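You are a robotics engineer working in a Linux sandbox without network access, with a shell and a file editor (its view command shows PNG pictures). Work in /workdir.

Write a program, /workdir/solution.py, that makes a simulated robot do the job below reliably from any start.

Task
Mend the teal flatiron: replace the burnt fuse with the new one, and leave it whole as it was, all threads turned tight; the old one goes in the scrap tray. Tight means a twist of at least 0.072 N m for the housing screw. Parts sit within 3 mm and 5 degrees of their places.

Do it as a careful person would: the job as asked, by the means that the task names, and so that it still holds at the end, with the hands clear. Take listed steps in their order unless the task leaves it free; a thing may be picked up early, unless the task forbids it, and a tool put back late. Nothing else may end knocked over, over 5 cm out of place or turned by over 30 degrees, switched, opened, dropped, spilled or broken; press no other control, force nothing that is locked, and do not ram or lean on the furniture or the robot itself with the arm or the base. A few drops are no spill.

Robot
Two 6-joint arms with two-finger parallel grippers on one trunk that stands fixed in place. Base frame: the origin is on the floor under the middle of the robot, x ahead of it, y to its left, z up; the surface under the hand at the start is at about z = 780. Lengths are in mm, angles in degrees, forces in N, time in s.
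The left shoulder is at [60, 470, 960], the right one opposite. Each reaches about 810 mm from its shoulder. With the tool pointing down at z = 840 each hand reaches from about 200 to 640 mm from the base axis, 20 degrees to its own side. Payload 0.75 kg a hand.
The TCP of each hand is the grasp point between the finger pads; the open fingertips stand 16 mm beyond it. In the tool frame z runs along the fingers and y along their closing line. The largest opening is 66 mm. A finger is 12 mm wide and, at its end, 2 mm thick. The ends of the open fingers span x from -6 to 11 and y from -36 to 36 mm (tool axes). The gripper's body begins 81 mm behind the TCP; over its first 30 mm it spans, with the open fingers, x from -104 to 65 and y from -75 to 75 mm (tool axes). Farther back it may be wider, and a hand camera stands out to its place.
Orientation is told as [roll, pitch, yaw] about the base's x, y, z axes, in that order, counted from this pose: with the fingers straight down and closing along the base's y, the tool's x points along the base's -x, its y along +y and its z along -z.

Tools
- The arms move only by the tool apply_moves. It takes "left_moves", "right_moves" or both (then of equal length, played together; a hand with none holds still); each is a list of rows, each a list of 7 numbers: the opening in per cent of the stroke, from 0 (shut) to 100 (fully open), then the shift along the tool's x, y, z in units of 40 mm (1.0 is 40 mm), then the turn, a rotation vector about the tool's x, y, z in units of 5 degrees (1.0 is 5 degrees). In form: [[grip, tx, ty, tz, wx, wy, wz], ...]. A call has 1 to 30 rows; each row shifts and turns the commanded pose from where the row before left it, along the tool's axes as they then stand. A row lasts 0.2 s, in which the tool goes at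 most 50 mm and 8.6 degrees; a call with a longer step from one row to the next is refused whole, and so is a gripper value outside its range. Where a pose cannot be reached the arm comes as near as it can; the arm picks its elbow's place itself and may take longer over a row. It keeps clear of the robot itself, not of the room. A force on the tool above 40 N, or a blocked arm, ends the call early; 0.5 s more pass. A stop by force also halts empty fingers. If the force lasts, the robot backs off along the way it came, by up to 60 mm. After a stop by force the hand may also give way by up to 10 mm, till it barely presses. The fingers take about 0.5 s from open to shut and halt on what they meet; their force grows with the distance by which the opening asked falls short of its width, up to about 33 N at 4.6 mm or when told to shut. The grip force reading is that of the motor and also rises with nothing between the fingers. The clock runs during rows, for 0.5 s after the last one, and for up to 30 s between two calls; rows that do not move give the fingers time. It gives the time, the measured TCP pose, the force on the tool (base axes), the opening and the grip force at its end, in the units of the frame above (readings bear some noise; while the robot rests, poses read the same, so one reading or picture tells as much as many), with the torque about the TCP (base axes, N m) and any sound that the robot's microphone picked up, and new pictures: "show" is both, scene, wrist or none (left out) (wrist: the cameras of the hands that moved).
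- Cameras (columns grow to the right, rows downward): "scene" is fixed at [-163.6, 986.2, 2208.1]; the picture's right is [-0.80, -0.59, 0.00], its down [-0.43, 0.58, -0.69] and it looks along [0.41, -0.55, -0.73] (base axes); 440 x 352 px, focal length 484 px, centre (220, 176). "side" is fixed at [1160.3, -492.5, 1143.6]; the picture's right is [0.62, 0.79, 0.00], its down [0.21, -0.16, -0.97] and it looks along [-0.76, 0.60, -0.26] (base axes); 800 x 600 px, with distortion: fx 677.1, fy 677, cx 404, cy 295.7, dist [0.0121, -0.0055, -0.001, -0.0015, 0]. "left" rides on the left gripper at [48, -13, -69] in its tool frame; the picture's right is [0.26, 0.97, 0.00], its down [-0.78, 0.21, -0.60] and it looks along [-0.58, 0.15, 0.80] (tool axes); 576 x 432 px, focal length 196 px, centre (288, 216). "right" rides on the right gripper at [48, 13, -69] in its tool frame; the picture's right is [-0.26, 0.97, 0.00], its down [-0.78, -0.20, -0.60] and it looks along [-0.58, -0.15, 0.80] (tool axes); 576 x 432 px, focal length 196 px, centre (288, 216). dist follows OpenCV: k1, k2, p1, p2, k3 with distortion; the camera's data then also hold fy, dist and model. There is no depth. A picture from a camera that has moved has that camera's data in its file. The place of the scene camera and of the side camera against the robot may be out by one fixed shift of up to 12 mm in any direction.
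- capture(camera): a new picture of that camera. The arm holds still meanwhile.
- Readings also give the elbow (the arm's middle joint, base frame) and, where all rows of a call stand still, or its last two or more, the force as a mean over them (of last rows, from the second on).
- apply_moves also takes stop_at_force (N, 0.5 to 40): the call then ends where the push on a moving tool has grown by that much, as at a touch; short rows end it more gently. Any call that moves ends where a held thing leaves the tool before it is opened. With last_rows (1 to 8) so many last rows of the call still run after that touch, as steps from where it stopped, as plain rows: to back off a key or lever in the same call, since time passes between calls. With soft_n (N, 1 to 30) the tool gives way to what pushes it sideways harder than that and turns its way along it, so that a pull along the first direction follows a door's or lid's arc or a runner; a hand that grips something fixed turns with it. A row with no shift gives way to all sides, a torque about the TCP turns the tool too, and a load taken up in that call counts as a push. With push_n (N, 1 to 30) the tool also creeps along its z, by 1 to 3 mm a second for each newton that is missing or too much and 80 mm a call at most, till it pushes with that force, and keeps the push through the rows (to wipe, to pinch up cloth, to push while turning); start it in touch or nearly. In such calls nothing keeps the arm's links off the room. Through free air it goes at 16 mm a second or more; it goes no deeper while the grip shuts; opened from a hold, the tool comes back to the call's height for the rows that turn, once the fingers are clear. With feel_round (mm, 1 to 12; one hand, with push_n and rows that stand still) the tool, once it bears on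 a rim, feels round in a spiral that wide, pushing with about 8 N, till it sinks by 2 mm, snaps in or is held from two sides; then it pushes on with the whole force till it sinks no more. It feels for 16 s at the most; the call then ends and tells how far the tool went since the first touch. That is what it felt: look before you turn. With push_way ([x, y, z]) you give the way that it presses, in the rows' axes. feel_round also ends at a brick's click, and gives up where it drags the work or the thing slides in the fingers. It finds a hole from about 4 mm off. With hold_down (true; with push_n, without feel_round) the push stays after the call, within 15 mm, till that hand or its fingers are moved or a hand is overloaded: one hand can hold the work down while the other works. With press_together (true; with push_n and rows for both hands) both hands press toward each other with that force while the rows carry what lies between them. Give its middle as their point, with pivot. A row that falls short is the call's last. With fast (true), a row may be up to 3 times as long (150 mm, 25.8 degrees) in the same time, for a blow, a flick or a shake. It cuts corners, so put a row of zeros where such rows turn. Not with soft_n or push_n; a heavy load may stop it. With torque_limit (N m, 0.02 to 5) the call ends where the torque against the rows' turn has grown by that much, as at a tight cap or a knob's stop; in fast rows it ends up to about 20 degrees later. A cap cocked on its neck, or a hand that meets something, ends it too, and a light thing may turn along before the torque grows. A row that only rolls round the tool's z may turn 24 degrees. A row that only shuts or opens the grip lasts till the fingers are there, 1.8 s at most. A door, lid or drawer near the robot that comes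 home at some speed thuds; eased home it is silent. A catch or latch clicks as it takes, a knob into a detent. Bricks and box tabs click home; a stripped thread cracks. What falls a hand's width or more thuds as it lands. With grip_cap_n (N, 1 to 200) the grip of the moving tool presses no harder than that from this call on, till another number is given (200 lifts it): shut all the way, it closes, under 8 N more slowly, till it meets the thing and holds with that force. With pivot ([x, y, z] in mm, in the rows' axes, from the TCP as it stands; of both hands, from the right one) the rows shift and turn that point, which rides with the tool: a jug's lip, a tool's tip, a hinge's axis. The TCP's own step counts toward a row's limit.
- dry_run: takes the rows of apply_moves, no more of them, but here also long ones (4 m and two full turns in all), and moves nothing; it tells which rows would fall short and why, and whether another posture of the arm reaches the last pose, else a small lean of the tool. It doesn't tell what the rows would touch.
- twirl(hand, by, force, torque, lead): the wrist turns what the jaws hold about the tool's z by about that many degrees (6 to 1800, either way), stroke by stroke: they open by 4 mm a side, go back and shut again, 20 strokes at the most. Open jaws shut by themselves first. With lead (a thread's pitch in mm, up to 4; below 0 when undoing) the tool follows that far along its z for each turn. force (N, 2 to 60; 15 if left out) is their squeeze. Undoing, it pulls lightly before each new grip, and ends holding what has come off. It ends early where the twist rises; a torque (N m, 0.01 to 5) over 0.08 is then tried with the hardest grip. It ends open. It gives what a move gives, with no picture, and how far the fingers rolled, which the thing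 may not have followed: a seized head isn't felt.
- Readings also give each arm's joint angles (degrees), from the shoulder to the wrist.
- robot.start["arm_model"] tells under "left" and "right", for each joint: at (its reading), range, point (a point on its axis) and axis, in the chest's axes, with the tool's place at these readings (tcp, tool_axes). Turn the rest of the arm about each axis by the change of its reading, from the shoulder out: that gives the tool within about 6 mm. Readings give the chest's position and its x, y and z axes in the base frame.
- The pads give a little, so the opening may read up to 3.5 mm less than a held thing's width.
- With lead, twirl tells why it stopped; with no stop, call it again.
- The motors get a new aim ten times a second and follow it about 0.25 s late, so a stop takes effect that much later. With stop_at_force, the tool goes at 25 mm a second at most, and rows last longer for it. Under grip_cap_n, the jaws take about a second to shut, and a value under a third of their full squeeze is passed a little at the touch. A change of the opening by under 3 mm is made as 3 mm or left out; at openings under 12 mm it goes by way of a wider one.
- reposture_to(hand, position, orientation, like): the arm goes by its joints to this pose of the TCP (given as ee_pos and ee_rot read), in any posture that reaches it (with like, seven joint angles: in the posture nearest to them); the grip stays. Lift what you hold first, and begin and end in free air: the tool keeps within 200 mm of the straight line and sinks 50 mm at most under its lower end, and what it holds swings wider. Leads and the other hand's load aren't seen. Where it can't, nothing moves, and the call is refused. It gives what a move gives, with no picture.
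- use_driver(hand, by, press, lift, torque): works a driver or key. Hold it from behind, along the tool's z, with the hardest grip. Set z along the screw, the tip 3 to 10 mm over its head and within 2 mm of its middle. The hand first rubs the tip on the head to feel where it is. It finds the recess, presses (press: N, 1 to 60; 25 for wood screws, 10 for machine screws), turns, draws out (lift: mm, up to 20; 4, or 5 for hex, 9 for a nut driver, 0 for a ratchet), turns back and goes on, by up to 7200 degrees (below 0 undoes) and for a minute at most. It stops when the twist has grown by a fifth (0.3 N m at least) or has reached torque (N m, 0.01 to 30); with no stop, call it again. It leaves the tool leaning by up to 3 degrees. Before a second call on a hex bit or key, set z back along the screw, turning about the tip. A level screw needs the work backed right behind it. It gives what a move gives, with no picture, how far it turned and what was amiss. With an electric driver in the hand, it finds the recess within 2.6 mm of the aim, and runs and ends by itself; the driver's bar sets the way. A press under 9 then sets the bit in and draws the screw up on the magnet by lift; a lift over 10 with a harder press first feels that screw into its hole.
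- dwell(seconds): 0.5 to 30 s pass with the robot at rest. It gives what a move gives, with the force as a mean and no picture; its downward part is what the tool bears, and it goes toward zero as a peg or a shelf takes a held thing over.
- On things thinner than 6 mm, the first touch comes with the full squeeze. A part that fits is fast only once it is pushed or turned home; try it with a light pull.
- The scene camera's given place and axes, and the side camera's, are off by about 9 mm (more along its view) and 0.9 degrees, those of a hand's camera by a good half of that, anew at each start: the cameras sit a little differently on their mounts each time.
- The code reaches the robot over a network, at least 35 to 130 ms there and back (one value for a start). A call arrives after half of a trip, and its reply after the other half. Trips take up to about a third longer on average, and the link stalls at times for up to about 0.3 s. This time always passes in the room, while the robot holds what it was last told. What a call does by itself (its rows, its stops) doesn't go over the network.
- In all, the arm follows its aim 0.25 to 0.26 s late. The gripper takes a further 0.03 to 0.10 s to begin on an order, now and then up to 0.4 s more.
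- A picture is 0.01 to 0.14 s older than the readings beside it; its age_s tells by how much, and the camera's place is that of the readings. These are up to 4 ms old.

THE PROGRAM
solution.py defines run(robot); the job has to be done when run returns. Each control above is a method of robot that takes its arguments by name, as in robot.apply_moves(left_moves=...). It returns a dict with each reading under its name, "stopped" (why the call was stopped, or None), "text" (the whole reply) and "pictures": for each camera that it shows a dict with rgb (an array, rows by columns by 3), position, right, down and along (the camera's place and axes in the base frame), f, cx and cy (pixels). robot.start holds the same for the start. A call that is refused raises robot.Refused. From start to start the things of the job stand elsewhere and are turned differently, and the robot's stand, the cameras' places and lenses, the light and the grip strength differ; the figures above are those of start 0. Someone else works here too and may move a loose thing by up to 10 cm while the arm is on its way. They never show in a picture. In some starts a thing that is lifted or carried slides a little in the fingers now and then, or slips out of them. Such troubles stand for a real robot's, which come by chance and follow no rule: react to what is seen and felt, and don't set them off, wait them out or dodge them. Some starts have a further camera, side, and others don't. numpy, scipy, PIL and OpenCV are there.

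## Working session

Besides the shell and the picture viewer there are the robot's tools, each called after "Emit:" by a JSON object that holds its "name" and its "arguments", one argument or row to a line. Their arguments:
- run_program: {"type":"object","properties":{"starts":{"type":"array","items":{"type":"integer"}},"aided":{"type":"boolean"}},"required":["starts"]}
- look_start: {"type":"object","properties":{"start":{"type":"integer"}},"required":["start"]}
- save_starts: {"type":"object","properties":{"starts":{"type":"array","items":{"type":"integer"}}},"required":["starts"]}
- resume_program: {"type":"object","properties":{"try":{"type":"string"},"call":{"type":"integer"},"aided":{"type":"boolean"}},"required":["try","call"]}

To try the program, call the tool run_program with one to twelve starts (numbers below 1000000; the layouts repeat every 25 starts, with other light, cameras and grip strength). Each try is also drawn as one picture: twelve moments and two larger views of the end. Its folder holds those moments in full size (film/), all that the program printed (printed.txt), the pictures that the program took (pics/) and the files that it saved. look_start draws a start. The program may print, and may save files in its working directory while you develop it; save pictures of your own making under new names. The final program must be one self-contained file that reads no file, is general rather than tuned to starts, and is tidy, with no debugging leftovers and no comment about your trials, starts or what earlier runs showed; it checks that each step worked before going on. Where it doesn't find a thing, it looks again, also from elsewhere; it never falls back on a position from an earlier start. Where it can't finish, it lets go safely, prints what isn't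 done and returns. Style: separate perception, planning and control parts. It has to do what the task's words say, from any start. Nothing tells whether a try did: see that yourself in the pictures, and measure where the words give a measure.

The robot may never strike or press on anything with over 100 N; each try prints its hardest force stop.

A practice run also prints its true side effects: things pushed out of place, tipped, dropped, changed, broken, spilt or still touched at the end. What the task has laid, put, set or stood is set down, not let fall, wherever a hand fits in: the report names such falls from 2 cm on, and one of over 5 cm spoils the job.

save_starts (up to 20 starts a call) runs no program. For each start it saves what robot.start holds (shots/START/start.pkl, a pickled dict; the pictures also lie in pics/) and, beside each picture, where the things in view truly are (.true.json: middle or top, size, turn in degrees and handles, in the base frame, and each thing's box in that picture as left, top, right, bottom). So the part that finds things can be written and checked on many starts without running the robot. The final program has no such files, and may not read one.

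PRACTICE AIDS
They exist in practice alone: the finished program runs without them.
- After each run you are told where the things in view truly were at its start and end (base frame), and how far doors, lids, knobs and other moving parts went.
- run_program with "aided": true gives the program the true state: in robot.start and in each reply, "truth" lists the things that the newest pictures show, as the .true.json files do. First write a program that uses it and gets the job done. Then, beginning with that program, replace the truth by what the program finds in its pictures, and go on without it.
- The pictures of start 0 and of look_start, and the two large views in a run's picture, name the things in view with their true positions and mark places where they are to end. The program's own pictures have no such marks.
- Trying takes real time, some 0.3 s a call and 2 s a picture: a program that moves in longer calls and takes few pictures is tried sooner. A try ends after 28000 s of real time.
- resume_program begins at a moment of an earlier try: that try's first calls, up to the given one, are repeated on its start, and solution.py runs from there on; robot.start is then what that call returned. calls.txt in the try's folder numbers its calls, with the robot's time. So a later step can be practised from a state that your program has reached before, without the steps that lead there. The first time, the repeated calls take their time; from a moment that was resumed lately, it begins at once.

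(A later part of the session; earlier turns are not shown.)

```bash
cd /workdir; cat src/e_arm.py src/a_geometry.py src/b_calib.py
```

```text
class Mishap(Exception):
    """A step did not work out. It may at another try, after a new look."""


class Stuck(Exception):
    """The job cannot go on."""


class Arm:
    """One arm, moved in true poses, with the joints' friction made up for."""

    LEADS = np.array([[0.12, -0.2, 0.1, 0.1, 0.25, 0.15], [-0.14, -0.4, -0.7, -0.15, -0.4, -0.2]])
    JUMP = np.array([0.04, 0.1, 0.15, 0.12, 0.12, 0.15])
    SHOULDER_LOAD = -2.1
    STRAIGHTEST = 4.0
    STROKE = 66.0

    def __init__(self, robot, side):
        self.robot, self.side = robot, side
        start = robot.start
        self.chain = Chain(start["arm_model"][side], np.array(start["chest position"]).round())
        self.sounds = ""
        self.take(start)
        self.picture = start["pictures"][side]
        axes = np.array([self.picture["right"], self.picture["down"], self.picture["along"]]).T
        camera = frame(self.picture["position"], Rotation.from_matrix(axes).as_matrix())
        self.calibration = Calibration(self.chain, inverse(self.read_pose) @ camera)
        self.gains = np.ones(3)
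        self.command = self.q.copy()
        self.opening = min(self.gap, self.STROKE)

    def take(self, reply):
        """Keeps the readings of a reply."""
        self.reply = reply
        self.read_pose = pose_of_reading(reply[self.side + "_ee_pos"], reply[self.side + "_ee_rot"])
        q = self.chain.joints_of(reply[self.side + "_joint angles"])
        pose, jacobian = self.chain.forward(q, True)
        weights = np.array([0.4, 0.4, 0.4, 1, 1, 1])
        system = np.vstack([jacobian * weights[:, None], np.eye(6)])
        self.q = q + np.linalg.lstsq(system, np.r_[offset(pose, self.read_pose) * weights, np.zeros(6)], rcond=None)[0]
        self.force = np.array(reply.get(self.side + "_mean force", reply[self.side + "_force"]))
        self.gap = reply[self.side + "_finger_gap"]
        self.sounds += "".join(line for line in reply["text"].splitlines() if "heard" in line)

    @property
    def pose(self):
        return self.calibration.tool(self.q)

    def view(self):
        self.picture = self.robot.capture(camera=self.side)["pictures"][self.side]
        view = View(self.picture, self.calibration, self.q.copy(), self.gap)
        view.develop(self.gains)
        return view

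    def lead(self, q, direction):
        """How far each command has to run ahead of its joint to move it in the given direction."""
        lead = np.where(direction > 0, self.LEADS[0], self.LEADS[1])
        if direction[1] < 0:
            lead[1] += self.SHOULDER_LOAD * np.hypot(*(self.chain.forward(q)[:2, 3] - self.chain.shoulder[:2])) / 500
        return lead

    def resync(self):
        """Makes the robot's commanded pose the one kept here, with no joint pulling."""
        self.command = self.q + (self.lead(self.q, -np.ones(6)) + self.LEADS[0]) / 2
        pose = self.chain.forward(self.command)
        angles = Rotation.from_matrix(pose[:3, :3] @ TOOL_DOWN).as_euler("xyz", degrees=True)
        try:
            self.take(self.robot.reposture_to(hand=self.side, position=pose[:3, 3].tolist(),
                                              orientation=angles.tolist(), like=self.reply[self.side + "_joint angles"]))
        except self.robot.Refused:
            self.command = self.q.copy()

    def send(self, rows, **options):
        """Sends rows of opening (mm), shift (mm) and turn (degrees). Returns why the robot stopped early, or None."""
        rows = (np.array(rows, float) / np.r_[self.STROKE / 100, 40, 40, 40, 5, 5, 5]).round(7).tolist()
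        for first in range(0, len(rows), 30):
            self.take(self.robot.apply_moves(**{self.side + "_moves": rows[first:first + 30]}, **options))
            if self.reply["stopped"]:
                self.command = self.q.copy()
                return self.reply["stopped"]
        return None

    def play(self, commands, rest=1, **options):
        """Sends joint commands, one a row, and some rows at rest."""
        poses = [self.chain.forward(self.command)]
        for command in commands:
            self.command = command.copy()
            self.command[2] = max(command[2], self.chain.crank + self.STRAIGHTEST)
            last, pose = poses[-1], self.chain.forward(self.command)
            gap = offset(last, pose)
            pieces = int(max(np.linalg.norm(gap[:3]) / 48, np.linalg.norm(gap[3:]) / 8.4)) + 1
            poses += [blend(last, pose, (i + 1) / pieces) for i in range(pieces)]
        steps = [inverse(a) @ b for a, b in zip(poses, poses[1:])] + [np.eye(4)] * rest
        return self.send([np.r_[self.opening, step[:3, 3], turn_of(step)] for step in steps], **options)

    def follow(self, path):
        """Moves through joint angles, one set a row."""
        commands, lead, turned_at = [], self.command - self.q, self.q.copy()
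        for q in path:
            moving = np.abs(q - turned_at) > 0.06
            lead = np.where(moving, self.lead(q, q - turned_at), lead)
            turned_at = np.where(moving, q, turned_at)
            commands.append(q + lead)
        return self.play(commands)

    def line(self, target, step=20.0):
        """Moves straight to a pose, by so many mm a row."""
        start = self.pose
        gap = offset(start, target)
        count = int(max(np.linalg.norm(gap[:3]) / step, np.linalg.norm(gap[3:]) / 7.0)) + 1
        return self.follow([self.calibration.joints(blend(start, target, (i + 1) / count)) for i in range(count)])

    def nudge(self, target, tolerance=(0.5, 0.5, 1.0)):
        """One correction toward a pose, by those joints that help more than their stick-slip harms."""
        scale = 1 / np.r_[tolerance, 0.9, 0.9, 0.6]
        error = offset(self.pose, target) * scale
        jacobian = self.chain.forward(self.q, True)[1] * scale[:, None]
        best = None
        for used in itertools.product((True, False), repeat=6):
            used = np.array(used)
            change = np.zeros(6)
            change[used] = np.linalg.lstsq(jacobian[:, used], error, rcond=None)[0]
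            cost = np.sum((jacobian @ change - error) ** 2) + np.sum((jacobian[:, used] * self.JUMP[used]) ** 2) * 0.5
            if used.any() and (best is None or cost < best[0]):
                best = cost, change, used
        _, change, used = best
        wanted = self.q + change + self.lead(self.q, change) - np.sign(change) * self.JUMP
        further = self.command + change * 0.8
        command = np.where(change > 0, np.maximum(wanted, further), np.minimum(wanted, further))
        return self.play([np.where(used, command, self.command)])

    def settle(self, target, tolerance=(0.5, 0.5, 1.5), tries=6):
        """Corrects the pose until the readings show it within the tolerance (mm along x, y, z)."""
        for _ in range(tries):
            if (np.abs(offset(self.pose, target)) < np.r_[tolerance, 0.9, 0.9, 0.6]).all() or self.force[2] > 12:
                break
            self.nudge(target, tolerance)

    def shift(self, way, rest=1):
        """Moves the command by a vector, without a look at where the tool is."""
        change = np.linalg.solve(self.chain.forward(self.q, True)[1], np.r_[way, 0, 0, 0])
        return self.play([self.command + change], rest)

    def roll(self, angle, **options):
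        return self.play([self.command + (0, 0, 0, 0, 0, angle)], **options)

    def relax(self):
        """Puts the command where friction holds every joint still."""
        self.play([self.q + (self.lead(self.q, -np.ones(6)) + self.LEADS[0]) / 2], rest=0)

    def sink(self, target, beyond=0.0, step=3.0, bearing=5.0, free=None):
        """Goes down to a pose, or beyond it, in short steps and well centred, until the hand bears on something.

        Returns the height over the pose at which it ends, and whether it bears.
        """
        forces = []
        for _ in range(60):
            height = self.pose[2, 3] - target[2, 3]
            if free is not None and height < 3 and self.force[2] > free + bearing:
                return height, True
            if height < 0.7 - beyond:
                break
            stopped = self.nudge(raised(target, max(height - step, -beyond)))
            forces.append(self.force[2])
            if stopped or forces[-1] > (min(np.median(forces[:3]), 2.0) if free is None else free + 2) + bearing:
                return self.pose[2, 3] - target[2, 3], True
        return self.pose[2, 3] - target[2, 3], False

    def grip(self, opening, rest=2):
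        self.opening = opening
        return self.play([], rest)

    def press(self, force):
        """Pushes straight down for a moment. The command is not known after that, until a resync."""
        self.send([np.r_[self.opening, np.zeros(6)]] * 8, push_n=force, push_way=(-self.pose[2, :3]).tolist())
        self.command = self.q.copy()

    def strokes(self, count, angle, opening, **options):
        """Opens, rolls back, shuts and rolls on by an angle, so many times; ends shut."""
        def rows(grip, roll):
            pieces = max(2, int(np.ceil(abs(roll) / 23)))
            return [[grip, 0, 0, 0, 0, 0, share] for share in [0] + [roll / pieces] * pieces + [0]]
        self.opening = 0.0
        return self.send((rows(opening, -angle) + rows(0, angle)) * count, **options)
import itertools
from collections import namedtuple

import cv2
import numpy as np
from scipy import ndimage
from scipy.interpolate import CubicSpline
from scipy.spatial import ConvexHull
from scipy.spatial.transform import Rotation

UP = np.array([0.0, 0.0, 1.0])
TOOL_DOWN = np.diag([-1.0, 1.0, -1.0])


def unit(v):
    return v / (np.linalg.norm(v, axis=-1, keepdims=True) + 1e-12)


def turn(vector):
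    """Rotation matrix of a rotation vector given in degrees."""
    return cv2.Rodrigues(np.radians(np.asarray(vector, float)))[0]


def turn_of(matrix):
    """Rotation vector, in degrees, of a rotation matrix."""
    return Rotation.from_matrix(matrix[:3, :3]).as_rotvec(degrees=True)


def frame(position=(0, 0, 0), rotation=None):
    pose = np.eye(4)
    pose[:3, 3] = position
    if rotation is not None:
        pose[:3, :3] = rotation
    return pose


def inverse(pose):
    return frame(-pose[:3, :3].T @ pose[:3, 3], pose[:3, :3].T)


def apply(pose, points):
    return np.asarray(points, float) @ pose[:3, :3].T + pose[:3, 3]


def shifted(pose, shift):
    return frame(shift) @ pose


def raised(pose, height):
    return shifted(pose, (0, 0, height))


def blend(a, b, share):
    """The pose that lies the given share of the way from a to b."""
    return frame(a[:3, 3] + share * (b[:3, 3] - a[:3, 3]),
                 a[:3, :3] @ turn(share * turn_of(a[:3, :3].T @ b[:3, :3])))


def offset(a, b):
    """Shift (mm) and turn (degrees) that lead from pose a to pose b, in base axes."""
    return np.r_[b[:3, 3] - a[:3, 3], turn_of(b[:3, :3] @ a[:3, :3].T)]


def heading(pose):
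    return float(np.degrees(np.arctan2(pose[1, 0], pose[0, 0])))


def wrap(angle, period=360.0):
    return (angle + period / 2) % period - period / 2


def pose_of_reading(position, roll_pitch_yaw):
    return frame(position, Rotation.from_euler("xyz", roll_pitch_yaw, degrees=True).as_matrix() @ TOOL_DOWN)


class Chain:
    """Kinematics of one arm. Joints in degrees: swing, shoulder, elbow, twist, wrist, roll."""

    USED = [0, 1, 3, 4, 5, 6]
    FLANGE = np.array([[0.0, 0.0, 1.0], [0.0, 1.0, 0.0], [-1.0, 0.0, 0.0]])

    def __init__(self, model, chest):
        points = np.array(model["point"]) + chest
        mirror = np.sign(model["axis"][0][2])
        self.signs = np.array([mirror, 1, 1, mirror, 1, mirror])
        self.shoulder = points[1]
        self.upper = np.linalg.norm(points[3] - points[1])
        self.fore = np.linalg.norm(points[5] - points[3])
        self.hand = np.linalg.norm(np.array(model["tcp"]) + chest - points[5])
        self.crank = 90 - model["at"][1] - np.degrees(np.arcsin((points[3] - points[1])[2] / self.upper))
        limits = np.sort(np.array(model["range"])[self.USED] * self.signs[:, None], axis=1)
        self.low, self.high = limits[:, 0], limits[:, 1]

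    def joints_of(self, angles):
        return np.array(angles)[self.USED] * self.signs

    def forward(self, q, jacobian=False):
        """Tool pose, and if wanted its motion (mm, degrees) for one degree of each joint."""
        swing = turn([0, 0, q[0]])
        elbow = self.shoulder + swing @ turn([0, q[1] + self.crank, 0])[:, 2] * self.upper
        fore = swing @ turn([0, q[1] + q[2] - 90, 0])
        wrist = elbow + fore[:, 0] * self.fore
        hand = fore @ turn([q[3], 0, 0]) @ turn([0, q[4], 0])
        pose = frame(wrist + hand[:, 0] * self.hand, hand @ turn([q[5], 0, 0]) @ self.FLANGE)
        if not jacobian:
            return pose
        axes = np.array([UP, swing[:, 1], swing[:, 1], fore[:, 0], hand[:, 1], hand[:, 0]])
        arms = pose[:3, 3] - np.array([self.shoulder, self.shoulder, elbow, wrist, wrist, wrist])
        return pose, np.vstack([np.radians(np.cross(axes, arms)).T, axes.T])

    def stretch(self, pose):
        """Distance of the wrist from the shoulder when the tool has this pose."""
        return np.linalg.norm(pose[:3, 3] - pose[:3, 2] * self.hand - self.shoulder)

    def solve(self, pose):
        """Elbow-up joints for a pose; the arm is fully stretched if the pose is too far."""
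        wrist = pose[:3, 3] - pose[:3, 2] * self.hand - self.shoulder
        span = np.linalg.norm(wrist)
        bend = np.arccos(np.clip((span ** 2 - self.upper ** 2 - self.fore ** 2) / (2 * self.upper * self.fore), -1, 1))
        rise = np.arcsin(wrist[2] / span) + np.arctan2(self.fore * np.sin(bend), self.upper + self.fore * np.cos(bend))
        q = np.array([np.degrees(np.arctan2(wrist[1], wrist[0])), 90 - np.degrees(rise) - self.crank,
                      np.degrees(bend) + self.crank, 0, 0, 0])
        rest = (turn([0, 0, q[0]]) @ turn([0, q[1] + q[2] - 90, 0])).T @ pose[:3, :3] @ self.FLANGE.T
        q[3:] = np.degrees([np.arctan2(rest[1, 0], -rest[2, 0]), np.arccos(np.clip(rest[0, 0], -1, 1)),
                            np.arctan2(rest[0, 1], rest[0, 2])])
        return q


class Calibration:
    """Maps an arm's joint readings to the true poses of its tool and camera.

    Values: joint offsets (6), sag of four joints under gravity (4), shift (3) and tilt (2) of the
    arm's foot, shift (3) and turn (3) of the camera on its mount.
    """

    SPREAD = np.array([2.0] * 3 + [2.5] * 3 + [0.4] * 4 + [7.0] * 3 + [0.7] * 2 + [4.0] * 3 + [0.4] * 3)

    def __init__(self, chain, mount):
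        self.chain = chain
        self.mount = mount
        self.values = np.zeros(len(self.SPREAD))

    def _errors(self, q, values):
        errors = values[:6].copy()
        errors[1:5] += values[6:10] * self.chain.forward(q, True)[1][2, 1:5] / np.radians(500.0)
        return errors

    def _foot(self, values):
        pivot = self.chain.shoulder
        return frame(pivot + values[10:13], turn([values[13], values[14], 0])) @ frame(-pivot)

    def camera_in_tool(self, values=None):
        values = self.values if values is None else values
        return frame(values[15:18], turn(values[18:21])) @ self.mount

    def tool(self, q, values=None):
        values = self.values if values is None else values
        return self._foot(values) @ self.chain.forward(q + self._errors(q, values))

    def camera(self, q, values=None):
        return self.tool(q, values) @ self.camera_in_tool(values)

    def stretch(self, pose):
        return self.chain.stretch(inverse(self._foot(self.values)) @ pose)

    def joints(self, pose):
        """The joint readings at which the tool truly has this pose."""
        true = self.chain.solve(inverse(self._foot(self.values)) @ pose)
        return true - self._errors(true - self.values[:6], self.values)
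```

```bash
cd /workdir; cat src/c_shapes.py
```

```text
class Solid:
    """A convex piece of a thing. A crisp one is measured by its outline, and by its creases if they show."""

    def __init__(self, colour, *corners, crisp=True, creases=True):
        self.colour, self.crisp, self.creases = colour, crisp, creases
        self.corners = np.vstack(corners)
        self.middle = (self.corners.min(0) + self.corners.max(0)) / 2
        self.radius = np.linalg.norm(self.corners - self.middle, axis=1).max()
        self.hull = ConvexHull(self.corners)
        self.planes = np.unique(self.hull.equations.round(5), axis=0)

    def edges(self, spacing):
        """Points along the edges, the edges' directions there and the planes of the two faces that meet."""
        hull = self.hull
        face, slot = np.nonzero(hull.neighbors > np.arange(len(hull.neighbors))[:, None])
        sides = hull.equations[np.c_[face, hull.neighbors[face, slot]]]
        first, second = (self.corners[hull.simplices[face, (slot + k) % 3]] for k in (1, 2))
        lengths = np.linalg.norm(second - first, axis=1)
        bent = np.sum(sides[:, 0, :3] * sides[:, 1, :3], axis=1) < 0.99999
        counts = np.maximum(lengths / spacing, 1).astype(int) * (bent & (lengths > 0.6))
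        edge = np.repeat(np.arange(len(face)), counts)
        share = (np.arange(len(edge)) - (np.cumsum(counts) - counts)[edge] + 0.5) / counts[edge]
        return first[edge] + (second - first)[edge] * share[:, None], unit(second - first)[edge], sides[edge]


class Shape:
    """A rigid part made of solids, with points along its edges to measure it by and to keep clear of."""

    def __init__(self, *solids):
        self.solids = solids
        self.corners = np.vstack([solid.corners for solid in solids])
        edges = [solid.edges(2.5) for solid in solids]
        points, self.tangents, self.sides = (np.vstack(each) for each in zip(*edges))
        counts = [len(each[0]) for each in edges]
        self.points, self.crisp = points, np.repeat([solid.crisp for solid in solids], counts)
        self.sharp = (np.repeat([solid.creases for solid in solids], counts)
                      & (np.sum(self.sides[:, 0, :3] * self.sides[:, 1, :3], axis=1) < 0.45))
        self.low, self.high = self.corners.min(0), self.corners.max(0)
        self.skin = points[np.unique(points // 6, axis=0, return_index=True)[1]]


PAINT = 0.1


def box(xs, ys, zs):
    ys = ys if np.ndim(ys) else (-ys, ys)
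    return np.array(list(itertools.product(xs, ys, zs)), float)


def rod(x, y, radius, zs):
    angles = np.linspace(0, 2 * np.pi, 16, endpoint=False)
    return np.vstack([np.c_[x + radius * np.cos(angles), y + radius * np.sin(angles), np.full(16, z)] for z in zs])


def mark(x, y, radius, z):
    return rod(x, y, radius, (z, z + PAINT))


def layer(xs, widths, zs, between=(0, 1), inner=None):
    """Corners of a boat-shaped layer, from its half widths at even steps along x."""
    shares = np.linspace(*between, 15 if between == (0, 1) else 6)
    x = xs[0] + shares * (xs[1] - xs[0])
    y = CubicSpline(np.linspace(0, 1, len(widths)), widths)(shares)
    other = -y if inner is None else np.full(len(y), inner)
    return np.vstack([np.c_[x, side, np.full(len(x), z)] for z in zs for side in (y, other)])


def rounded(xs, half_width, radius, zs):
    return np.vstack([rod(x, y, radius, zs) for x in (xs[0] + radius, xs[1] - radius)
                      for y in (radius - half_width, half_width - radius)])


def mirrored(corners):
    return corners * (1, -1, 1)


WOOD, TEAL, WHITE, RED = (165, 153, 125), (50, 135, 135), (215, 208, 198), (185, 65, 62)
BLACK, BLUE, STEEL, BRASS = (60, 62, 72), (165, 190, 195), (150, 148, 143), (150, 120, 45)
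DARK, SOOT, PINK, BROWN = (36, 36, 36), (55, 45, 38), (185, 105, 90), (150, 115, 80)

# All parts of the iron are given where they sit in it: x toward its nose, z up from the job board.
SCREWS = {"rear": -107.9, "nose": 81}
NEEDLE_X, FUSE_X = 54.1, -70.8
FLOOR, POST_TOP, SKIRT_TOP, BOX_TOP, TANK_TOP, DECK = 12.9, 58.2, 29.8, 43.9, 55.0, 62.0

BOARD = Shape(Solid(WOOD, box((-403.1, 377.2), (-219.9, 100.0), (-11.4, 0))))


def holder_walls(inner=(6.3, 18.3), outer=(8.5, 20.3), top=15.0):
    for side in (1, -1):
        yield box((FUSE_X + side * inner[0], FUSE_X + side * outer[0]), outer[1], (FLOOR, top))
        yield box((FUSE_X - outer[0], FUSE_X + outer[0]), (side * inner[1], side * outer[1]), (FLOOR, top))


def fuse_piece(ys):
    half = 6.2
    return box((FUSE_X - half, FUSE_X + half), ys, (FLOOR, 23.9))


SOLEPLATE = Shape(
    Solid(STEEL, layer((-113.3, 111.5), (47.4, 51.7, 51.1, 44.3, 28.4, 3.5), (0, 6.8)), creases=False),
    Solid(STEEL, layer((-108.0, 98.0), (40.0, 45.0, 44.5, 39.0, 25.0, 2.0), (0, FLOOR)), crisp=False),
    Solid(PINK, box((6.9,), 35.6, (FLOOR, FLOOR + PAINT)), box((69.9,), 13.9, (FLOOR, FLOOR + PAINT))),
    Solid(BRASS, rod(NEEDLE_X, 0, 7.1, (FLOOR, 18.5))),
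    *(Solid(BRASS, rod(-95.9, side * 28.5, 4.9, (15, 18.1))) for side in (1, -1)),
    *(Solid(BRASS, wall, creases=False) for wall in holder_walls()),
    *(Solid(STEEL, rod(x, 0, 4.9, (FLOOR, POST_TOP)), creases=False) for x in SCREWS.values()),
    *(Solid(DARK, mark(x, 0, 2.8, POST_TOP)) for x in SCREWS.values()),
    Solid(DARK, box((-140.7, -123.6), 29.8, (7.0, 19.7)), creases=False),
    Solid(STEEL, box((-134.0, -131.9), 12.0, (19, 38.0))))

FUSE_END, FUSE_CAP = 18.1, 12.5
BURNT_FUSE = Shape(Solid(SOOT, fuse_piece(FUSE_END), creases=False))
NEW_FUSE = Shape(
    Solid(WHITE, fuse_piece(FUSE_CAP)),
    *(Solid(BRASS, fuse_piece((side * FUSE_CAP, side * FUSE_END)), creases=False) for side in (1, -1)))

SKIRT = Shape(
    Solid(BLACK, layer((-123.6, 124.9), (54.9, 60.2, 60.0, 51.9, 33.4, 3.6), (SKIRT_TOP,)),
          layer((-123.4, 125.2), (55.0, 59.8, 59.9, 51.5, 32.5, 3.3), (6.2,))),
    Solid(BLACK, box((-42.8, 7.2), 14.0, (SKIRT_TOP,)), box((-43.5, 5.2), 12.1, (BOX_TOP,))),
    Solid(DARK, mark(-8.0, 0, 7.0, BOX_TOP)),
    Solid(DARK, box((-34.0, -26.0), 7.0, (BOX_TOP, BOX_TOP + PAINT))),
    Solid(DARK, mark(NEEDLE_X, 0, 4.4, SKIRT_TOP)))


def tank_layer(between, inner=None):
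    return layer((-95.6, 68.8), (47.2, 49.4, 49.1, 45.5, 37.3, 24.3), (SKIRT_TOP, TANK_TOP), between, inner)


TANK_OPENING, TANK_SLOT = (31.4 / 100, 62.9 / 100), 15.0
TANK = Shape(
    Solid(BLUE, tank_layer((0, TANK_OPENING[0]))),
    Solid(BLUE, tank_layer((TANK_OPENING[1], 1))),
    Solid(BLUE, tank_layer(TANK_OPENING, TANK_SLOT)),
    Solid(BLUE, mirrored(tank_layer(TANK_OPENING, TANK_SLOT))),
    Solid(RED, rod(NEEDLE_X, 0, 7.9, (TANK_TOP, TANK_TOP + 1))),
    Solid(BLACK, mark(NEEDLE_X, 0, 4, TANK_TOP + 1), crisp=False))

HOUSING = Shape(
    Solid(TEAL, layer((-122.5, 122.4), (53.2, 58.6, 58.4, 50.6, 32.7, 3.8), (29.5,)),
          layer((-119.5, 118.5), (49.8, 55.0, 54.6, 46.9, 29.3, 2.1), (59.3,)),
          layer((-115.4, 111.0), (44.3, 49.6, 51.7, 43.8, 24.9, 0.1), (DECK,))),
    Solid(TEAL, rounded((-91, 38), 42, 16, (61,)), rounded((-90, 36), 37, 18, (75,)), crisp=False),
    Solid(WHITE, rounded((-89, 34), 34, 20, (76,)), rounded((-88, 26), 16, 11, (113,)), crisp=False),
    Solid(TEAL, rounded((-88, 26), 16, 11, (113,)), rounded((-87, 24), 13, 10, (123,)), crisp=False),
    Solid(TEAL, rounded((-88.1, -40), 14.1, 6.8, (122.7,)), rod(10.2, 0, 14.4, (122.8,)),
          rounded((-87.7, -40), 14.6, 9.4, (125.9,)), rod(6.2, 0, 14.8, (126.0,)),
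          rounded((-85.7, -40), 13.8, 10.7, (130.0,)), rod(1.7, 0, 13.9, (130.6,)),
          rounded((-76.3, -40), 10.0, 7.4, (133.4,)), rod(0.1, 0, 9.9, (133.2,)), creases=False))

HANDLE = Shape(*HOUSING.solids[1:])

NEEDLE = Shape(Solid(RED, rod(NEEDLE_X, 0, 10.9, (61.4, 80.8)), rod(NEEDLE_X, 0, 9.1, (81.7,))))

LOOSE_NEEDLE = Shape(Solid(RED, rod(NEEDLE_X, 0, 3, (16, DECK)), crisp=False),
                     Solid(RED, rod(NEEDLE_X, 0, 12, (DECK, 88)), crisp=False))

HEEL_FACES = -140.4, -126.4
HEEL = Shape(
    Solid(WHITE, box(HEEL_FACES, 42.6, (18.8,)), box(HEEL_FACES, 44.8, (26.4,)), box(HEEL_FACES, 44.5, (42.9,)),
          box(HEEL_FACES, 35.4, (95.8,)), box(HEEL_FACES, 30.1, (102.3,)), box(HEEL_FACES, 22.9, (104.3,))),
    Solid(WHITE, box((-130, -93.3), 29.9, (62.4, 70.9))),
    Solid(DARK, mark(85.0, 0, 8.0, HEEL_FACES[0] - PAINT)[:, ::-1]))

HEADS = {end: Shape(Solid(STEEL, rod(x, 0, 3.9, (DECK, 65.2)), creases=False))
         for end, x in SCREWS.items()}

TRAY_FLOOR, TRAY_RIM = 4.0, rounded((-48.8, 48.8), 38.6, 6.1, (0, 20.6))
TRAY = Shape(Solid(RED, rounded((-48.8, 48.8), 38.6, 6.1, (0, TRAY_FLOOR)), creases=False),
             *(Solid(RED, TRAY_RIM[side * TRAY_RIM[:, axis] > inner], creases=False)
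               for side in (1, -1) for axis, inner in enumerate((44.7, 34.5))))

# The finger on the tool's +y side when the hand is shut.
FINGER_WAIST = box((-14.3, 15.9), (3.6, 17.7), (-20,))
FINGER = Shape(
    Solid(DARK, box((-1.5, 8.4), (0.2, 1.9), (16.7,)), FINGER_WAIST, creases=False),
    Solid(DARK, FINGER_WAIST, box((-14, 22), (1, 28), (-36,)), box((-18, 27), (1, 32), (-50, -66)), crisp=False))
PALM = Shape(Solid(DARK, box((-22, 30), 75, (-60, -81))), Solid(DARK, box((-104, 65), 75, (-76, -170))),
             Solid(DARK, box((-104, -60), 25, (-65, -81))))

# Room that the hands stay out of without looking: behind the board, and while travelling close over it.
BACKDROP = Shape(Solid(DARK, box((-500, 500), (-400, -245), (-12, 260))))
ODDS_AND_ENDS = Shape(Solid(DARK, box((-500, 500), (-400, 200), (-12, 24))))
```

```bash
cd /workdir; cat src/c_vision.py; cat dev/trace.py
```

```text
EDGE_TRUST = 0.5
UNSEEN = 0.12


def tone(rgb):
    return np.log(np.asarray(rgb, np.float32) + 10)


def likeness(tones, wanted):
    """How well colours agree, from 0 to 1. Light and shade count less than hue."""
    gap = tones - wanted
    level = gap.mean(-1)
    allowed = 0.07 + 0.3 * np.linalg.norm(wanted - wanted.mean(-1, keepdims=True), axis=-1)
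    hue = np.sum((gap - level[..., None]) ** 2, axis=-1) / allowed ** 2
    return 1 / (1 + hue + (level / 0.45) ** 2)


class Thing:
    """Shapes that move as one, and where they are."""

    def __init__(self, shapes, pose, name=""):
        self.shapes, self.pose, self.name = list(shapes), pose, name

    @property
    def solids(self):
        return [solid for shape in self.shapes for solid in shape.solids]

    @property
    def corners(self):
        return np.vstack([shape.corners for shape in self.shapes])

    @property
    def middle(self):
        corners = self.corners
        return (corners.min(0) + corners.max(0)) / 2

    @property
    def foot(self):
        """The height, in its own frame, of what it stands on."""
        return self.shapes[0].corners[:, 2].min()

    @property
    def place(self):
        return apply(self.pose, self.middle)

    @property
    def size(self):
        return np.linalg.norm(np.ptp(self.corners, axis=0))

    @property
    def fewest_edges(self):
        """How many edge points have to be in view to tell it from something else."""
        return 0.4 * self.size

    @property
    def headings(self):
        """The turns at which to try it in a search: half a circle if both its ends look alike."""
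        return range(0, 180 if self.shapes[0] in (NEW_FUSE, BURNT_FUSE, TRAY) else 360, 12)

    def at(self, pose):
        return Thing(self.shapes, pose)


def fingers_of(tool, gap):
    return [Thing([FINGER], tool @ np.diag([1.0, side, 1.0, 1.0]) @ frame((0, gap / 2, 0))) for side in (1, -1)]


def cast(origin, rays, things):
    """Follows unit rays to what they hit first: its distance, its colour, the light on it, the thing's index."""
    count = len(rays)
    depth, colour, light, owner = np.full(count, np.inf), np.zeros((count, 3)), np.ones(count), np.full(count, -1)
    for index, thing in enumerate(things):
        eye, ways = apply(inverse(thing.pose), origin), rays @ thing.pose[:3, :3]
        for solid in thing.solids:
            toward = solid.middle - eye
            near = np.flatnonzero(toward @ toward - (ways @ toward) ** 2 < solid.radius ** 2)
            slope = ways[near] @ solid.planes[:, :3].T
            reach = -(solid.planes[:, :3] @ eye + solid.planes[:, 3]) / np.where(slope == 0, 1e-12, slope)
            entries = np.where(slope < 0, reach, -np.inf)
            entry = entries.max(1)
            hit = (entry > 0) & (entry < np.where(slope >= 0, reach, np.inf).min(1)) & (entry < depth[near])
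            near = near[hit]
            depth[near], colour[near], owner[near] = entry[hit], solid.colour, index
            light[near] = 0.7 + 0.3 * solid.planes[entries[hit].argmax(1), :3] @ thing.pose[2, :3]
    return depth, colour, light, owner


class View:
    """What a hand's camera sees at given joint readings and opening."""

    def __init__(self, picture, calibration, q, gap):
        self.rgb = picture["rgb"]
        self.f, self.centre = picture["f"], np.array([picture["cx"], picture["cy"]])
        self.size = np.array(self.rgb.shape[1::-1])
        self.calibration, self.q, self.gap = calibration, q, gap
        self.refresh()

    def refresh(self):
        self.camera, self.tool = self.calibration.camera(self.q), self.calibration.tool(self.q)
        self.eye = self.camera[:3, 3]
        self.fingers = fingers_of(self.tool, self.gap)

    def project(self, points, camera=None):
        camera = self.camera if camera is None else camera
        local = (points - camera[:3, 3]) @ camera[:3, :3]
        return local[..., :2] / np.maximum(local[..., 2:], 1e-3) * self.f + self.centre

    def rays(self, pixels):
        return unit(np.c_[(pixels - self.centre) / self.f, np.ones(len(pixels))]) @ self.camera[:3, :3].T

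    def inside(self, pixels, margin=4):
        return ((pixels > margin) & (pixels < self.size - margin)).all(-1)

    def colours(self, pixels):
        grid = (pixels - 0.5).astype(np.float32).reshape(len(pixels), -1, 2)
        found = cv2.remap(self.rgb, grid, None, cv2.INTER_LINEAR, borderMode=cv2.BORDER_REPLICATE)
        return found.reshape(*pixels.shape[:-1], 3)

    def pixel_grid(self, step):
        return np.mgrid[step / 2:self.size[0]:step, step / 2:self.size[1]:step].reshape(2, -1).T

    def develop(self, gains):
        """Smooths the grain and applies colour gains."""
        self.rgb = cv2.GaussianBlur(self.rgb.astype(np.float32), (0, 0), 0.6) * np.float32(gains)

    def balance(self, board, others):
        """Takes the camera's colour cast and exposure out, going by the bare board. Returns the gains."""
        pixels = self.pixel_grid(10)
        bare = cast(self.eye, self.rays(pixels), [board] + others + self.fingers)[3] == 0
        if bare.sum() >= 25:
            gains = np.array(WOOD) / np.maximum(np.median(self.colours(pixels[bare]), axis=0), 1)
            if np.ptp(np.log(gains)) < 0.45 and abs(np.log(gains.mean())) < 0.8:
                self.rgb = self.rgb * np.float32(gains)
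                return gains
        return np.ones(3)


class Outline:
    """The edge points of a thing that a view should show, and where it does show them."""

    def __init__(self, view, thing, others):
        self.view = view
        eye = np.r_[apply(inverse(thing.pose), view.eye), 1]
        facing = np.vstack([shape.sides @ eye for shape in thing.shapes]) > 0
        sharp = np.concatenate([shape.sharp for shape in thing.shapes])
        crisp = np.concatenate([shape.crisp for shape in thing.shapes])
        index = np.flatnonzero(crisp & ((facing[:, 0] != facing[:, 1]) | (facing.all(1) & sharp)))
        points = np.vstack([shape.points for shape in thing.shapes])[index]
        tangents = np.vstack([shape.tangents for shape in thing.shapes])[index]
        places = apply(thing.pose, points)
        pixels = view.project(places)
        along = view.project(apply(thing.pose, points + 0.1 * tangents)) - pixels
        normals = unit(along)[:, ::-1] * (1, -1)
        distance = np.linalg.norm(places - view.eye, axis=1)
        keep = np.flatnonzero(view.inside(pixels) & (np.linalg.norm(along, axis=1) * distance > 0.03 * view.f))
        scene = [thing] + others
        keep = keep[cast(view.eye, view.rays(pixels[keep]), scene)[0] > distance[keep] - 0.8]
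        keep = keep[np.unique(np.c_[pixels[keep] // 3, np.abs(normals[keep, 0]) > 0.7], axis=0, return_index=True)[1]]
        probes = (pixels[keep, None] + normals[keep, None] * np.array([[-1.5], [1.5], [-4], [4]])).reshape(-1, 2)
        depth, colour, light, owner = cast(view.eye, view.rays(probes), scene)
        hidden = ((owner > 0) & (depth < np.repeat(distance[keep], 4) - 3)).reshape(-1, 4).any(1)
        known, wanted = (owner >= 0).reshape(-1, 4), tone(colour * light[:, None]).reshape(-1, 4, 3)
        clear = ~hidden & (np.linalg.norm(wanted[:, 0] - wanted[:, 1], axis=1) > 0.15)
        keep, known, wanted = keep[clear], known[clear], wanted[clear]
        self.points, self.normals, self.pixels = points[keep], normals[keep], pixels[keep]
        self.known, self.wanted = known[:, :2], wanted[:, :2]
        crowded = (np.linalg.norm(wanted[:, :2] - wanted[:, 2:], axis=2) > 0.5).any(1)
        self.worth = np.where(crowded, 0.35, 1.0)
        self.weights = np.zeros(len(keep))

    def search(self, reach):
        """Looks across each edge, so many pixels either way, for a step between the colours that belong there."""
        if not len(self.points):
            return self
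        steps = np.arange(-reach - 3, reach + 4)
        line = self.pixels[:, None] + self.normals[:, None] * steps[:, None]
        along = self.normals[:, None, ::-1] * (1, -1)
        profile = sum(self.view.colours(line + along * k) for k in (-1, 0, 1)) / 3
        slope = np.linalg.norm(profile[:, 2:] - profile[:, :-2], axis=2)[:, 1:-1]
        before, at, after = slope[:, :-2], slope[:, 1:-1], slope[:, 2:]
        tones = tone(profile)
        sides = tones[:, 1:-5], tones[:, 5:-1]
        change = sides[1] - sides[0]
        strength = np.linalg.norm(change, axis=2)
        score = np.minimum(strength / 0.25, 1) * (strength > 0.06) * (at >= before) * (at > after)
        for k in (0, 1):
            fits = likeness(sides[k], self.wanted[:, None, k])
            score *= np.where(self.known[:, k, None], 0.2 + 0.8 * fits, 0.7) ** 0.7
        agreement = np.sum(unit(change) * unit(self.wanted[:, 1] - self.wanted[:, 0])[:, None], axis=2)
        score *= np.where(self.known.all(1)[:, None], np.clip(0.55 + 0.6 * agreement, 0.15, 1), 1)
        best = np.arange(len(score)), (score * np.sqrt(at) * np.exp(-(steps[3:-3] / (reach + 1)) ** 2)).argmax(1)
        fine = 0.5 * (after[best] - before[best]) / np.maximum(2 * at[best] - before[best] - after[best], 1e-3)
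        self.pixels = self.pixels + self.normals * (steps[3:-3][best[1]] + np.clip(fine, -0.5, 0.5))[:, None]
        self.weights = np.minimum(score[best] / 0.35, 1) * self.worth
        return self

    def misses(self, pose, camera=None):
        """Pixels by which the edges found lie off those of the thing at a pose."""
        return np.sum((self.view.project(apply(pose, self.points), camera) - self.pixels) * self.normals, axis=1)

    def doubt(self, thing, spread):
        """How unsure the thing's pose would remain if all these edges were found."""
        covariance = robust_fit(lambda change: self.misses(moved(thing.pose, thing.middle, change)),
                                self.worth, np.zeros(6), np.array(spread, float), 1, rounds=1)[1]
        return np.sqrt(np.diag(covariance))


def robust_fit(misses, weights, values, spread, scale, rounds=3):
    """Values, expected within their spread of zero, that make most of the misses small; and their covariance."""
    now = misses(values)
    jacobian = np.column_stack([(misses(values + step) - now) / 0.01 for step in np.diag(spread) * 0.01])
    for _ in range(rounds):
        trust = weights / (1 + (now / scale) ** 2) ** 2 * EDGE_TRUST
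        system = jacobian.T @ (jacobian * trust[:, None]) + np.eye(len(values))
        values = values - spread * np.linalg.solve(system, jacobian.T @ (now * trust) + values / spread)
        now = misses(values)
    return values, np.linalg.inv(system) * np.outer(spread, spread)


def moved(pose, pivot, change):
    """A pose after a shift and a turn about a pivot, all in its own axes."""
    return pose @ frame(pivot + change[:3], turn(change[3:])) @ frame(-pivot)


class Sighting:
    """A thing's pose as fitted to its edges in some views, and how well they bear it out."""

    def __init__(self, views, thing, others, spread, reaches=(8, 5, 3, 2), pivot=None):
        pivot = thing.middle if pivot is None else pivot
        change, self.pose = np.zeros(6), thing.pose
        for reach in reaches:
            self.outlines = [Outline(view, thing.at(self.pose), others + view.fingers).search(reach) for view in views]
            weights = np.concatenate([outline.weights for outline in self.outlines])
            change, covariance = robust_fit(lambda c: self.misses(moved(thing.pose, pivot, c)), weights, change,
                                            np.array(spread, float), 0.6 * reach)
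            self.pose = moved(thing.pose, pivot, change)
        self.count = len(weights)
        worth = sum(outline.worth.sum() for outline in self.outlines)
        self.quality = float(np.sum(weights * (np.abs(self.misses(self.pose)) < 1.2)) / (worth + 4))
        self.doubt = np.sqrt(np.diag(covariance))

    def misses(self, pose):
        return np.concatenate([outline.misses(pose) for outline in self.outlines])


def patches(eye, thing, board):
    """Spots on a thing and on the board round it, as seen from a point, and their colours."""
    middle, radius = thing.place, thing.size * 0.6
    across = np.linalg.svd((middle - eye)[None])[2][1:]
    rays = unit(middle - eye + np.mgrid[-1:1:26j, -1:1:26j].reshape(2, -1).T @ across * radius)
    depth, colour, _, owner = cast(eye, rays, [thing])
    own = owner == 0
    round_it = ndimage.binary_dilation(own.reshape(26, 26), iterations=2).ravel() & ~own & (rays[:, 2] < -0.1)
    depth[round_it], colour[round_it] = (board.pose[2, 3] - eye[2]) / rays[round_it, 2], WOOD
    used = own | round_it
    return eye + rays[used] * depth[used, None], colour[used]


def candidates(views, thing, board, screens, radius, turns, count=4):
    """The poses within a radius and a set of turns at which a thing's colours fit the views best."""
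    size, middle = thing.size, thing.place
    step = np.clip(size / 20, 3, 10)
    axis = np.arange(-(radius // step), radius // step + 1) * step
    shifts = np.stack(np.meshgrid(axis, axis, [0], indexing="ij"), -1).reshape(-1, 3)
    poses = [frame(middle, turn([0, 0, angle])) @ frame(-middle) @ thing.pose for angle in turns]
    scores = np.zeros((len(poses), len(shifts)))
    for view in views:
        covered = cast(view.eye, view.rays(view.pixel_grid(4)), screens + view.fingers)[3] >= 0
        shown = np.kron(~covered.reshape(view.size // 4).T, np.ones((4, 4), bool))
        tones = tone(view.rgb)
        fits = {colour: likeness(tones, tone(np.array(colour) * 0.9)) ** 2
                for colour in {solid.colour for solid in thing.solids} | {WOOD}}
        maps = {colour: np.float32(np.where(shown, fit / (sum(fits.values()) + 0.06), UNSEEN))
                for colour, fit in fits.items()}
        moves = np.float32(shifts @ view.camera[:3, :3])[:, None]
        for score, pose in zip(scores, poses):
            places, colours = patches(view.eye, thing.at(pose), board)
            kinds, kind, counts = np.unique(colours, axis=0, return_inverse=True, return_counts=True)
            for index, colour in enumerate(map(tuple, kinds)):
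                local = np.float32(apply(inverse(view.camera), places[kind.ravel() == index])) + moves
                pixels = local[..., :2] / np.maximum(local[..., 2:], 1) * np.float32(view.f) + np.float32(view.centre)
                found = np.concatenate([cv2.remap(maps[colour], part, None, cv2.INTER_NEAREST, borderValue=UNSEEN)
                                        for part in np.array_split(pixels, len(pixels) // 30000 + 1)])
                score += np.log(found.mean(1) + 0.02) * np.sqrt(counts[index]) / np.sqrt(counts).sum()
    scores = np.exp(scores / len(views))
    found = []
    for _ in range(count):
        k, i = np.unravel_index(scores.argmax(), scores.shape)
        if scores[k, i] > 1.5 * UNSEEN:
            found.append((scores[k, i], shifted(poses[k], shifts[i])))
        scores[np.ix_(np.abs(wrap(np.array(turns) - turns[k])) < 35,
                      np.linalg.norm(shifts - shifts[i], axis=1) < size / 4)] = -1
    return found


def calibrate(calibration, outlines, finger_outlines, things, spreads, scale):
    """Fits an arm's calibration, and the poses of some things, to edges found in its views.

    outlines holds one list of Outlines for each thing; finger_outlines holds (Outline, which finger).
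    """
    count = len(calibration.SPREAD)
    views = {id(outline.view): outline.view for group in outlines for outline in group}

    def poses(values):
        return [moved(thing.pose, thing.middle, change) for thing, change in zip(things, values[count:].reshape(-1, 6))]

    def misses(values):
        cameras = {key: calibration.camera(view.q, values[:count]) for key, view in views.items()}
        mount = calibration.camera_in_tool(values[:count])
        return np.concatenate(
            [outline.misses(pose, cameras[id(outline.view)])
             for group, pose in zip(outlines, poses(values)) for outline in group]
            + [outline.misses(fingers_of(np.eye(4), outline.view.gap)[k].pose, mount) for outline, k in finger_outlines])

    weights = np.concatenate([outline.weights * 0.3 for group in outlines for outline in group]
                             + [outline.weights * 0.3 for outline, _ in finger_outlines])
    values = robust_fit(misses, weights, np.r_[calibration.values, np.zeros(6 * len(things))],
                        np.r_[calibration.SPREAD, np.ravel(spreads)], scale)[0]
    calibration.values = values[:count]
    for thing, pose in zip(things, poses(values)):
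        thing.pose = pose
    for view in views.values():
        view.refresh()


class BoardMap:
    """Which cells of the job board were last seen bare."""

    CELL = 5.0

    def __init__(self, board):
        self.board = board
        low, high = board.corners.min(0), board.corners.max(0)
        self.cells = np.moveaxis(np.mgrid[low[0] + 2:high[0]:self.CELL, low[1] + 2:high[1]:self.CELL, 0:1], 0, -1)[:, :, 0]
        self.bare = np.zeros(self.cells.shape[:2], bool)

    def update(self, view, things):
        places = apply(self.board.pose, self.cells.reshape(-1, 3))
        pixels, rays = view.project(places), unit(places - view.eye)
        seen = view.inside(pixels) & (rays[:, 2] < -0.4) & (np.linalg.norm(places - view.eye, axis=1) < 620)
        seen[seen] = cast(view.eye, rays[seen], things + view.fingers)[3] < 0
        seen = ndimage.binary_erosion(seen.reshape(self.bare.shape), border_value=1)
        gap = tone(view.colours(pixels.reshape(*seen.shape, 2))) - tone(WOOD)
        level = gap.mean(-1)
        bare = (np.linalg.norm(gap - level[..., None], axis=-1) < 0.085) & (level > -0.5) & (level < 0.2)
        self.bare[seen & bare] = True
        self.bare[seen & ~bare & (rays[:, 2].reshape(seen.shape) < -0.75)] = False

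    def covered(self, thing, margin):
        """The cells under a thing, and those within a margin of it."""
        corners = apply(inverse(self.board.pose) @ thing.pose, thing.corners)[:, :2]
        sides = ConvexHull(corners).equations
        return (self.cells[..., :2] @ sides[:, :2].T + sides[:, 2]).max(-1) < margin


class Bench:
    """What is known of the things at the bench, kept up to date from views."""

    LYING = (4, 4, 1.0, 0.4, 0.4, 3)
    UNSURE = (8, 8, 10, 4, 4, 6)

    def __init__(self, iron):
        self.iron = iron
        self.board = Thing([BOARD], iron.pose)
        self.map = BoardMap(self.board)
        self.loose = []

    def others(self, *left_out):
        return [thing for thing in [self.iron] + self.loose if thing not in left_out]

    def laid(self, thing, place, yaw, on=None):
        """The pose of a thing that stands on the board, or at a height, with its middle over a place."""
        height = self.board.pose[2, 3] if on is None else on
        return frame((place[0], place[1], height), turn([0, 0, yaw])) @ frame(-np.r_[thing.middle[:2], thing.foot])

    def ground(self, thing):
        """The height of what a thing stands on: the board, or the floor of the tray."""
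        in_tray = any(TRAY in other.shapes and np.linalg.norm(other.place - thing.place) < 40
                      for other in self.others(thing))
        return self.board.pose[2, 3] + TRAY_FLOOR * in_tray

    def sighting(self, thing, views, spread, pose=None, **options):
        return Sighting(views, thing if pose is None else thing.at(pose), self.others(thing) + [self.board],
                        spread, **options)

    def confirm(self, thing, views, spread=LYING):
        """Corrects a thing's pose if the views show it about where it was."""
        level = self.laid(thing, thing.place, heading(thing.pose), self.ground(thing))
        seen = self.sighting(thing, views, spread, level)
        if seen.quality < 0.5:
            return False
        thing.pose = seen.pose
        return True

    def seek(self, thing, views, radius, turns=range(0, 360, 12), spread=LYING, screens=()):
        """Searches the views for a thing that may have been shifted and turned."""
        best, best_pose = 0, None
        for score, pose in candidates(views, thing, self.board, list(screens), radius, turns):
            pose = self.sighting(thing, views, np.multiply(spread, (2, 2, 1, 1, 1, 3)), pose).pose
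            seen = self.sighting(thing, views, spread, pose, reaches=(4, 2, 2))
            if seen.quality > 0.55 and seen.count >= thing.fewest_edges and seen.quality + score > best:
                best, best_pose = seen.quality + score, seen.pose
        if best_pose is not None:
            thing.pose = best_pose
        return best_pose is not None


# ---- development trace (not part of the final program) ----
import pickle, builtins, time, traceback, os, copy
np.set_printoptions(precision=1, suppress=True, linewidth=220)
_logf = open('log.txt', 'w'); _D = [0]; _J = [None]; _N = [0]; _CALLS = [0]; _T = [0.0]
def log(*a): builtins.print('%6.1f %4d' % (_T[0], _CALLS[0]), ' ' * _D[0] + ' '.join(str(x) for x in a), file=_logf, flush=True)
def _p(pose):
    return '%s y%.1f t%.1f' % (pose[:3, 3], heading(pose), np.degrees(np.arccos(min(abs(pose[2, 2]), 1))))
def _s(a):
    if isinstance(a, Arm): return a.side
    if isinstance(a, Part): return a.name
    if isinstance(a, Thing): return 'iron' if SOLEPLATE in a.shapes else 'tray' if TRAY in a.shapes else 'thing'
    if isinstance(a, Grip): return 'grip(%s lean %s w %s hd %.0f)' % (a.arm.side, a.lean, a.hold.width, heading(a.pose))
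    if isinstance(a, Move): return 'move(%s -> %s)' % (_s(a.grip), _p(a.pose))
    if isinstance(a, Stance): return 'stance(%s %s lean %s to %s sw %s)' % (a.arm.side, *a[1:])
    if isinstance(a, View): return 'v%d' % getattr(a, 'n', -1)
    if isinstance(a, np.ndarray) and a.shape == (4, 4): return _p(a)
    if isinstance(a, (list, tuple)): return '[' + ','.join(_s(x) for x in a[:4]) + ('..' if len(a) > 4 else '') + ']'
    if isinstance(a, (float, np.floating)): return '%.2f' % a
    return str(a)
def _wrap(cls, name, after=None, before=True):
    f = getattr(cls, name, None)
    if f is None: return
    def g(self, *a, **k):
        if before: log('>' + name, *map(_s, a))
        _D[0] += 1; t = time.process_time()
        try: r = f(self, *a, **k)
        finally: _D[0] -= 1
        if after:
            x = after(self, a, r); t = time.process_time() - t
            log('<' + name, x, '(cpu %.1f)' % t if t > 1.5 else '')
        return r
    setattr(cls, name, g)
def _arm(A, T=None):
    o = A.reply
    return '%s %s F%s tz %.3f gap %.1f' % (A.pose[:3, 3], '' if T is None else 'e%s' % offset(T, A.pose), A.force, np.dot(o[A.side + '_ft_torque'], A.pose[:3, 2]), A.gap)
_take = Arm.take
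def _take2(self, reply):
    _take(self, reply); _T[0] = reply['time_s']
    x = [l for l in reply['text'].splitlines() if 'heard' in l]
    if x or reply['stopped']: log('!!', x, (reply['stopped'] or '')[:160], 'F', self.force)
Arm.take = _take2
_CENTRES = {'skirt': (0, 0, 26), 'tank': (-15, 0, 42.5), 'housing': (-1, 0, 82), 'heel rest': (-117, 0, 64), 'soleplate': (-15, 0, 30), 'new fuse': (-72, 0, 19.5), 'burnt fuse': (-72, 0, 19.5)}
class _Counted:
    def __init__(self, robot): self._r = robot; self.start = robot.start; self.Refused = robot.Refused; self.last = None
    def __getattr__(self, n):
        f = getattr(self._r, n)
        def g(*a, **k):
            _CALLS[0] += 1; r = f(*a, **k); self.last = r; return r
        return g
_view = Arm.view
VIEWS = []
def _shapes(thing): return [next((n for n, v in globals().items() if v is s), None) or next('HEADS.' + e for e, v in HEADS.items() if v is s) for s in thing.shapes]
def _view2(self):
    v = _view(self); v.n = _N[0]; _N[0] += 1
    truth = self.robot.last.get('truth') or []; J = _J[0]
    d = dict(side=self.side, q=self.q.copy(), gap=self.gap, values=self.calibration.values.copy(), mount=self.calibration.mount, gains=self.gains.copy(), truth=truth,
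             pic={k: x for k, x in self.picture.items() if k != 'rgb'}, iron=(_shapes(J.iron), J.iron.pose.copy()), board=J.bench.board.pose.copy(),
             loose=[(t.name, _shapes(t), t.pose.copy()) for t in J.bench.loose], held=J.held and J.held.name, t=_T[0], call=_CALLS[0])
    VIEWS.append(d); pickle.dump((self.robot.start['arm_model'], VIEWS), open('views.pkl', 'wb'))
    if _SAVE_PICS: cv2.imwrite('v%03d.png' % v.n, self.picture['rgb'][..., ::-1])
    out = []
    for t in truth:
        key = next((k for k in ('soleplate', 'screw', 'needle') if k in t['name'] and 'driver' not in t['name']), None) or next((p.name for p in J.bench.loose if p.name in t['name']), None)
        if key and 'centre' in t and _LAST.get((key, round(t['centre'][1] / 60))) != (t['centre'], t.get('yaw'), t.get('tilt')):
            _LAST[key, round(t['centre'][1] / 60)] = (t['centre'], t.get('yaw'), t.get('tilt')); out.append('%s %s y%s t%s' % (key, [round(x) for x in t['centre']], t.get('yaw'), t.get('tilt')))
    log('VIEW', v.n, self.side, '| '.join(out))
    return v
_LAST = {}; _SAVE_PICS = False
Arm.view = _view2
_Sighting = Bench.sighting
def _sighting(self, thing, views, spread, pose=None, **o):
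    s = _Sighting(self, thing, views, spread, pose, **o); ref = thing.pose if pose is None else pose
    if not _QUIET[0]: log('sight', _s(thing), 'q%.2f n%d' % (s.quality, s.count), 'd', np.r_[apply(s.pose, thing.middle) - apply(ref, thing.middle), offset(ref, s.pose)[3:]], 'sd', s.doubt)
    return s
Bench.sighting = _sighting; _QUIET = [0]
_seek = Bench.seek
def _seek2(self, thing, *a, **k):
    _QUIET[0] += 1
    try: r = _seek(self, thing, *a, **k)
    finally: _QUIET[0] -= 1
    log('seek', _s(thing), r, *( (thing.place, 'y%.1f' % heading(thing.pose)) if r else ())); return r
Bench.seek = _seek2
for _n in 'search pick set_down release insert stand_over turn_screw lost close_on bring'.split(): _wrap(Job, _n)
_wrap(Job, 'travel', lambda s, a, r: _s(a[0]) + ' ' + _arm(a[0], a[1]), False)
_wrap(Job, 'locate', lambda s, a, r: '%s %s %s' % (_s(a[0]), a[0].place, _p(a[0].pose)), False)
_wrap(Job, 'calibrate', lambda s, a, r: '%s %s iron %s board %s' % (a[0].side, a[0].calibration.values, _p(s.iron.pose), _p(s.bench.board.pose)))
_wrap(Job, 'ready', lambda s, a, r: _arm(a[0].arm, stance_pose(a[0], s.iron.pose, 0, a[1])), False)
for _n in ('stands_out', 'resists'): _wrap(Job, _n, lambda s, a, r: '%s %s turned %.2f' % (a[1:], r, s.turned[a[0].end]), False)
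_wrap(Job, 'pick', lambda s, a, r: _arm(a[1].arm), False)
_wrap(Job, 'back_off', lambda s, a, r: _arm(a[0]), False)
for _n in ('parking', 'carry', 'stance'): _wrap(Planner, _n, lambda s, a, r: _s(r), False)
_wrap(Arm, 'settle', lambda s, a, r: _arm(s, a[0]), False)
_wrap(Arm, 'sink', lambda s, a, r: _s(r) + ' ' + _arm(s, a[0]), False)
for _n in ('grip', 'press', 'strokes', 'shift'): _wrap(Arm, _n, lambda s, a, r: _s(a) + ' ' + _arm(s), False)
_cand = candidates
def candidates(*a, **k):
    r = _cand(*a, **k)
    if not _QUIET[0]: log('cands', ['%.2f %s' % (s, apply(p, a[1].middle)[:2].round()) for s, p in r])
    return r
MOVES = []; _play = Arm.play
def _play2(self, commands, rest=1, **o):
    q0, c0 = self.q.copy(), self.command.copy(); r = _play(self, commands, rest, **o)
    MOVES.append((_CALLS[0], self.side, q0, c0, len(commands), self.q.copy(), self.command.copy(), self.force.copy(), _AIM[0])); _AIM[0] = None
    if len(MOVES) % 20 == 0: pickle.dump(MOVES, open('moves.pkl', 'wb'))
    return r
Arm.play = _play2; _nudge = Arm.nudge; _AIM = [None]
def _nudge2(self, target, *a, **k):
    _AIM[0] = self.calibration.joints(target); return _nudge(self, target, *a, **k)
Arm.nudge = _nudge2
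for _c in (Mishap, Stuck):
    def _init(self, *a): Exception.__init__(self, *a); log('**', type(self).__name__, *a)
    _c.__init__ = _init
_steps = Job.steps
class _Done(BaseException): pass
def _steps2(self):
    def one(name, f):
        def g():
            if _UNTIL and _UNTIL in name: raise _Done()
            log('==', name, 'wall %.0f' % (time.time() - _W)); return f()
        return name, g
    return [one(*s) for s in _steps(self)]
Job.steps = _steps2; _UNTIL = None
def run(robot):
    global _W
    _W = time.time()
    job = _J[0] = Job(_Counted(robot))
    try: job.run()
    except _Done: pass
    except Exception: log(traceback.format_exc()); print(traceback.format_exc()[-500:])
    log('== end wall %.0f' % (time.time() - _W))
```

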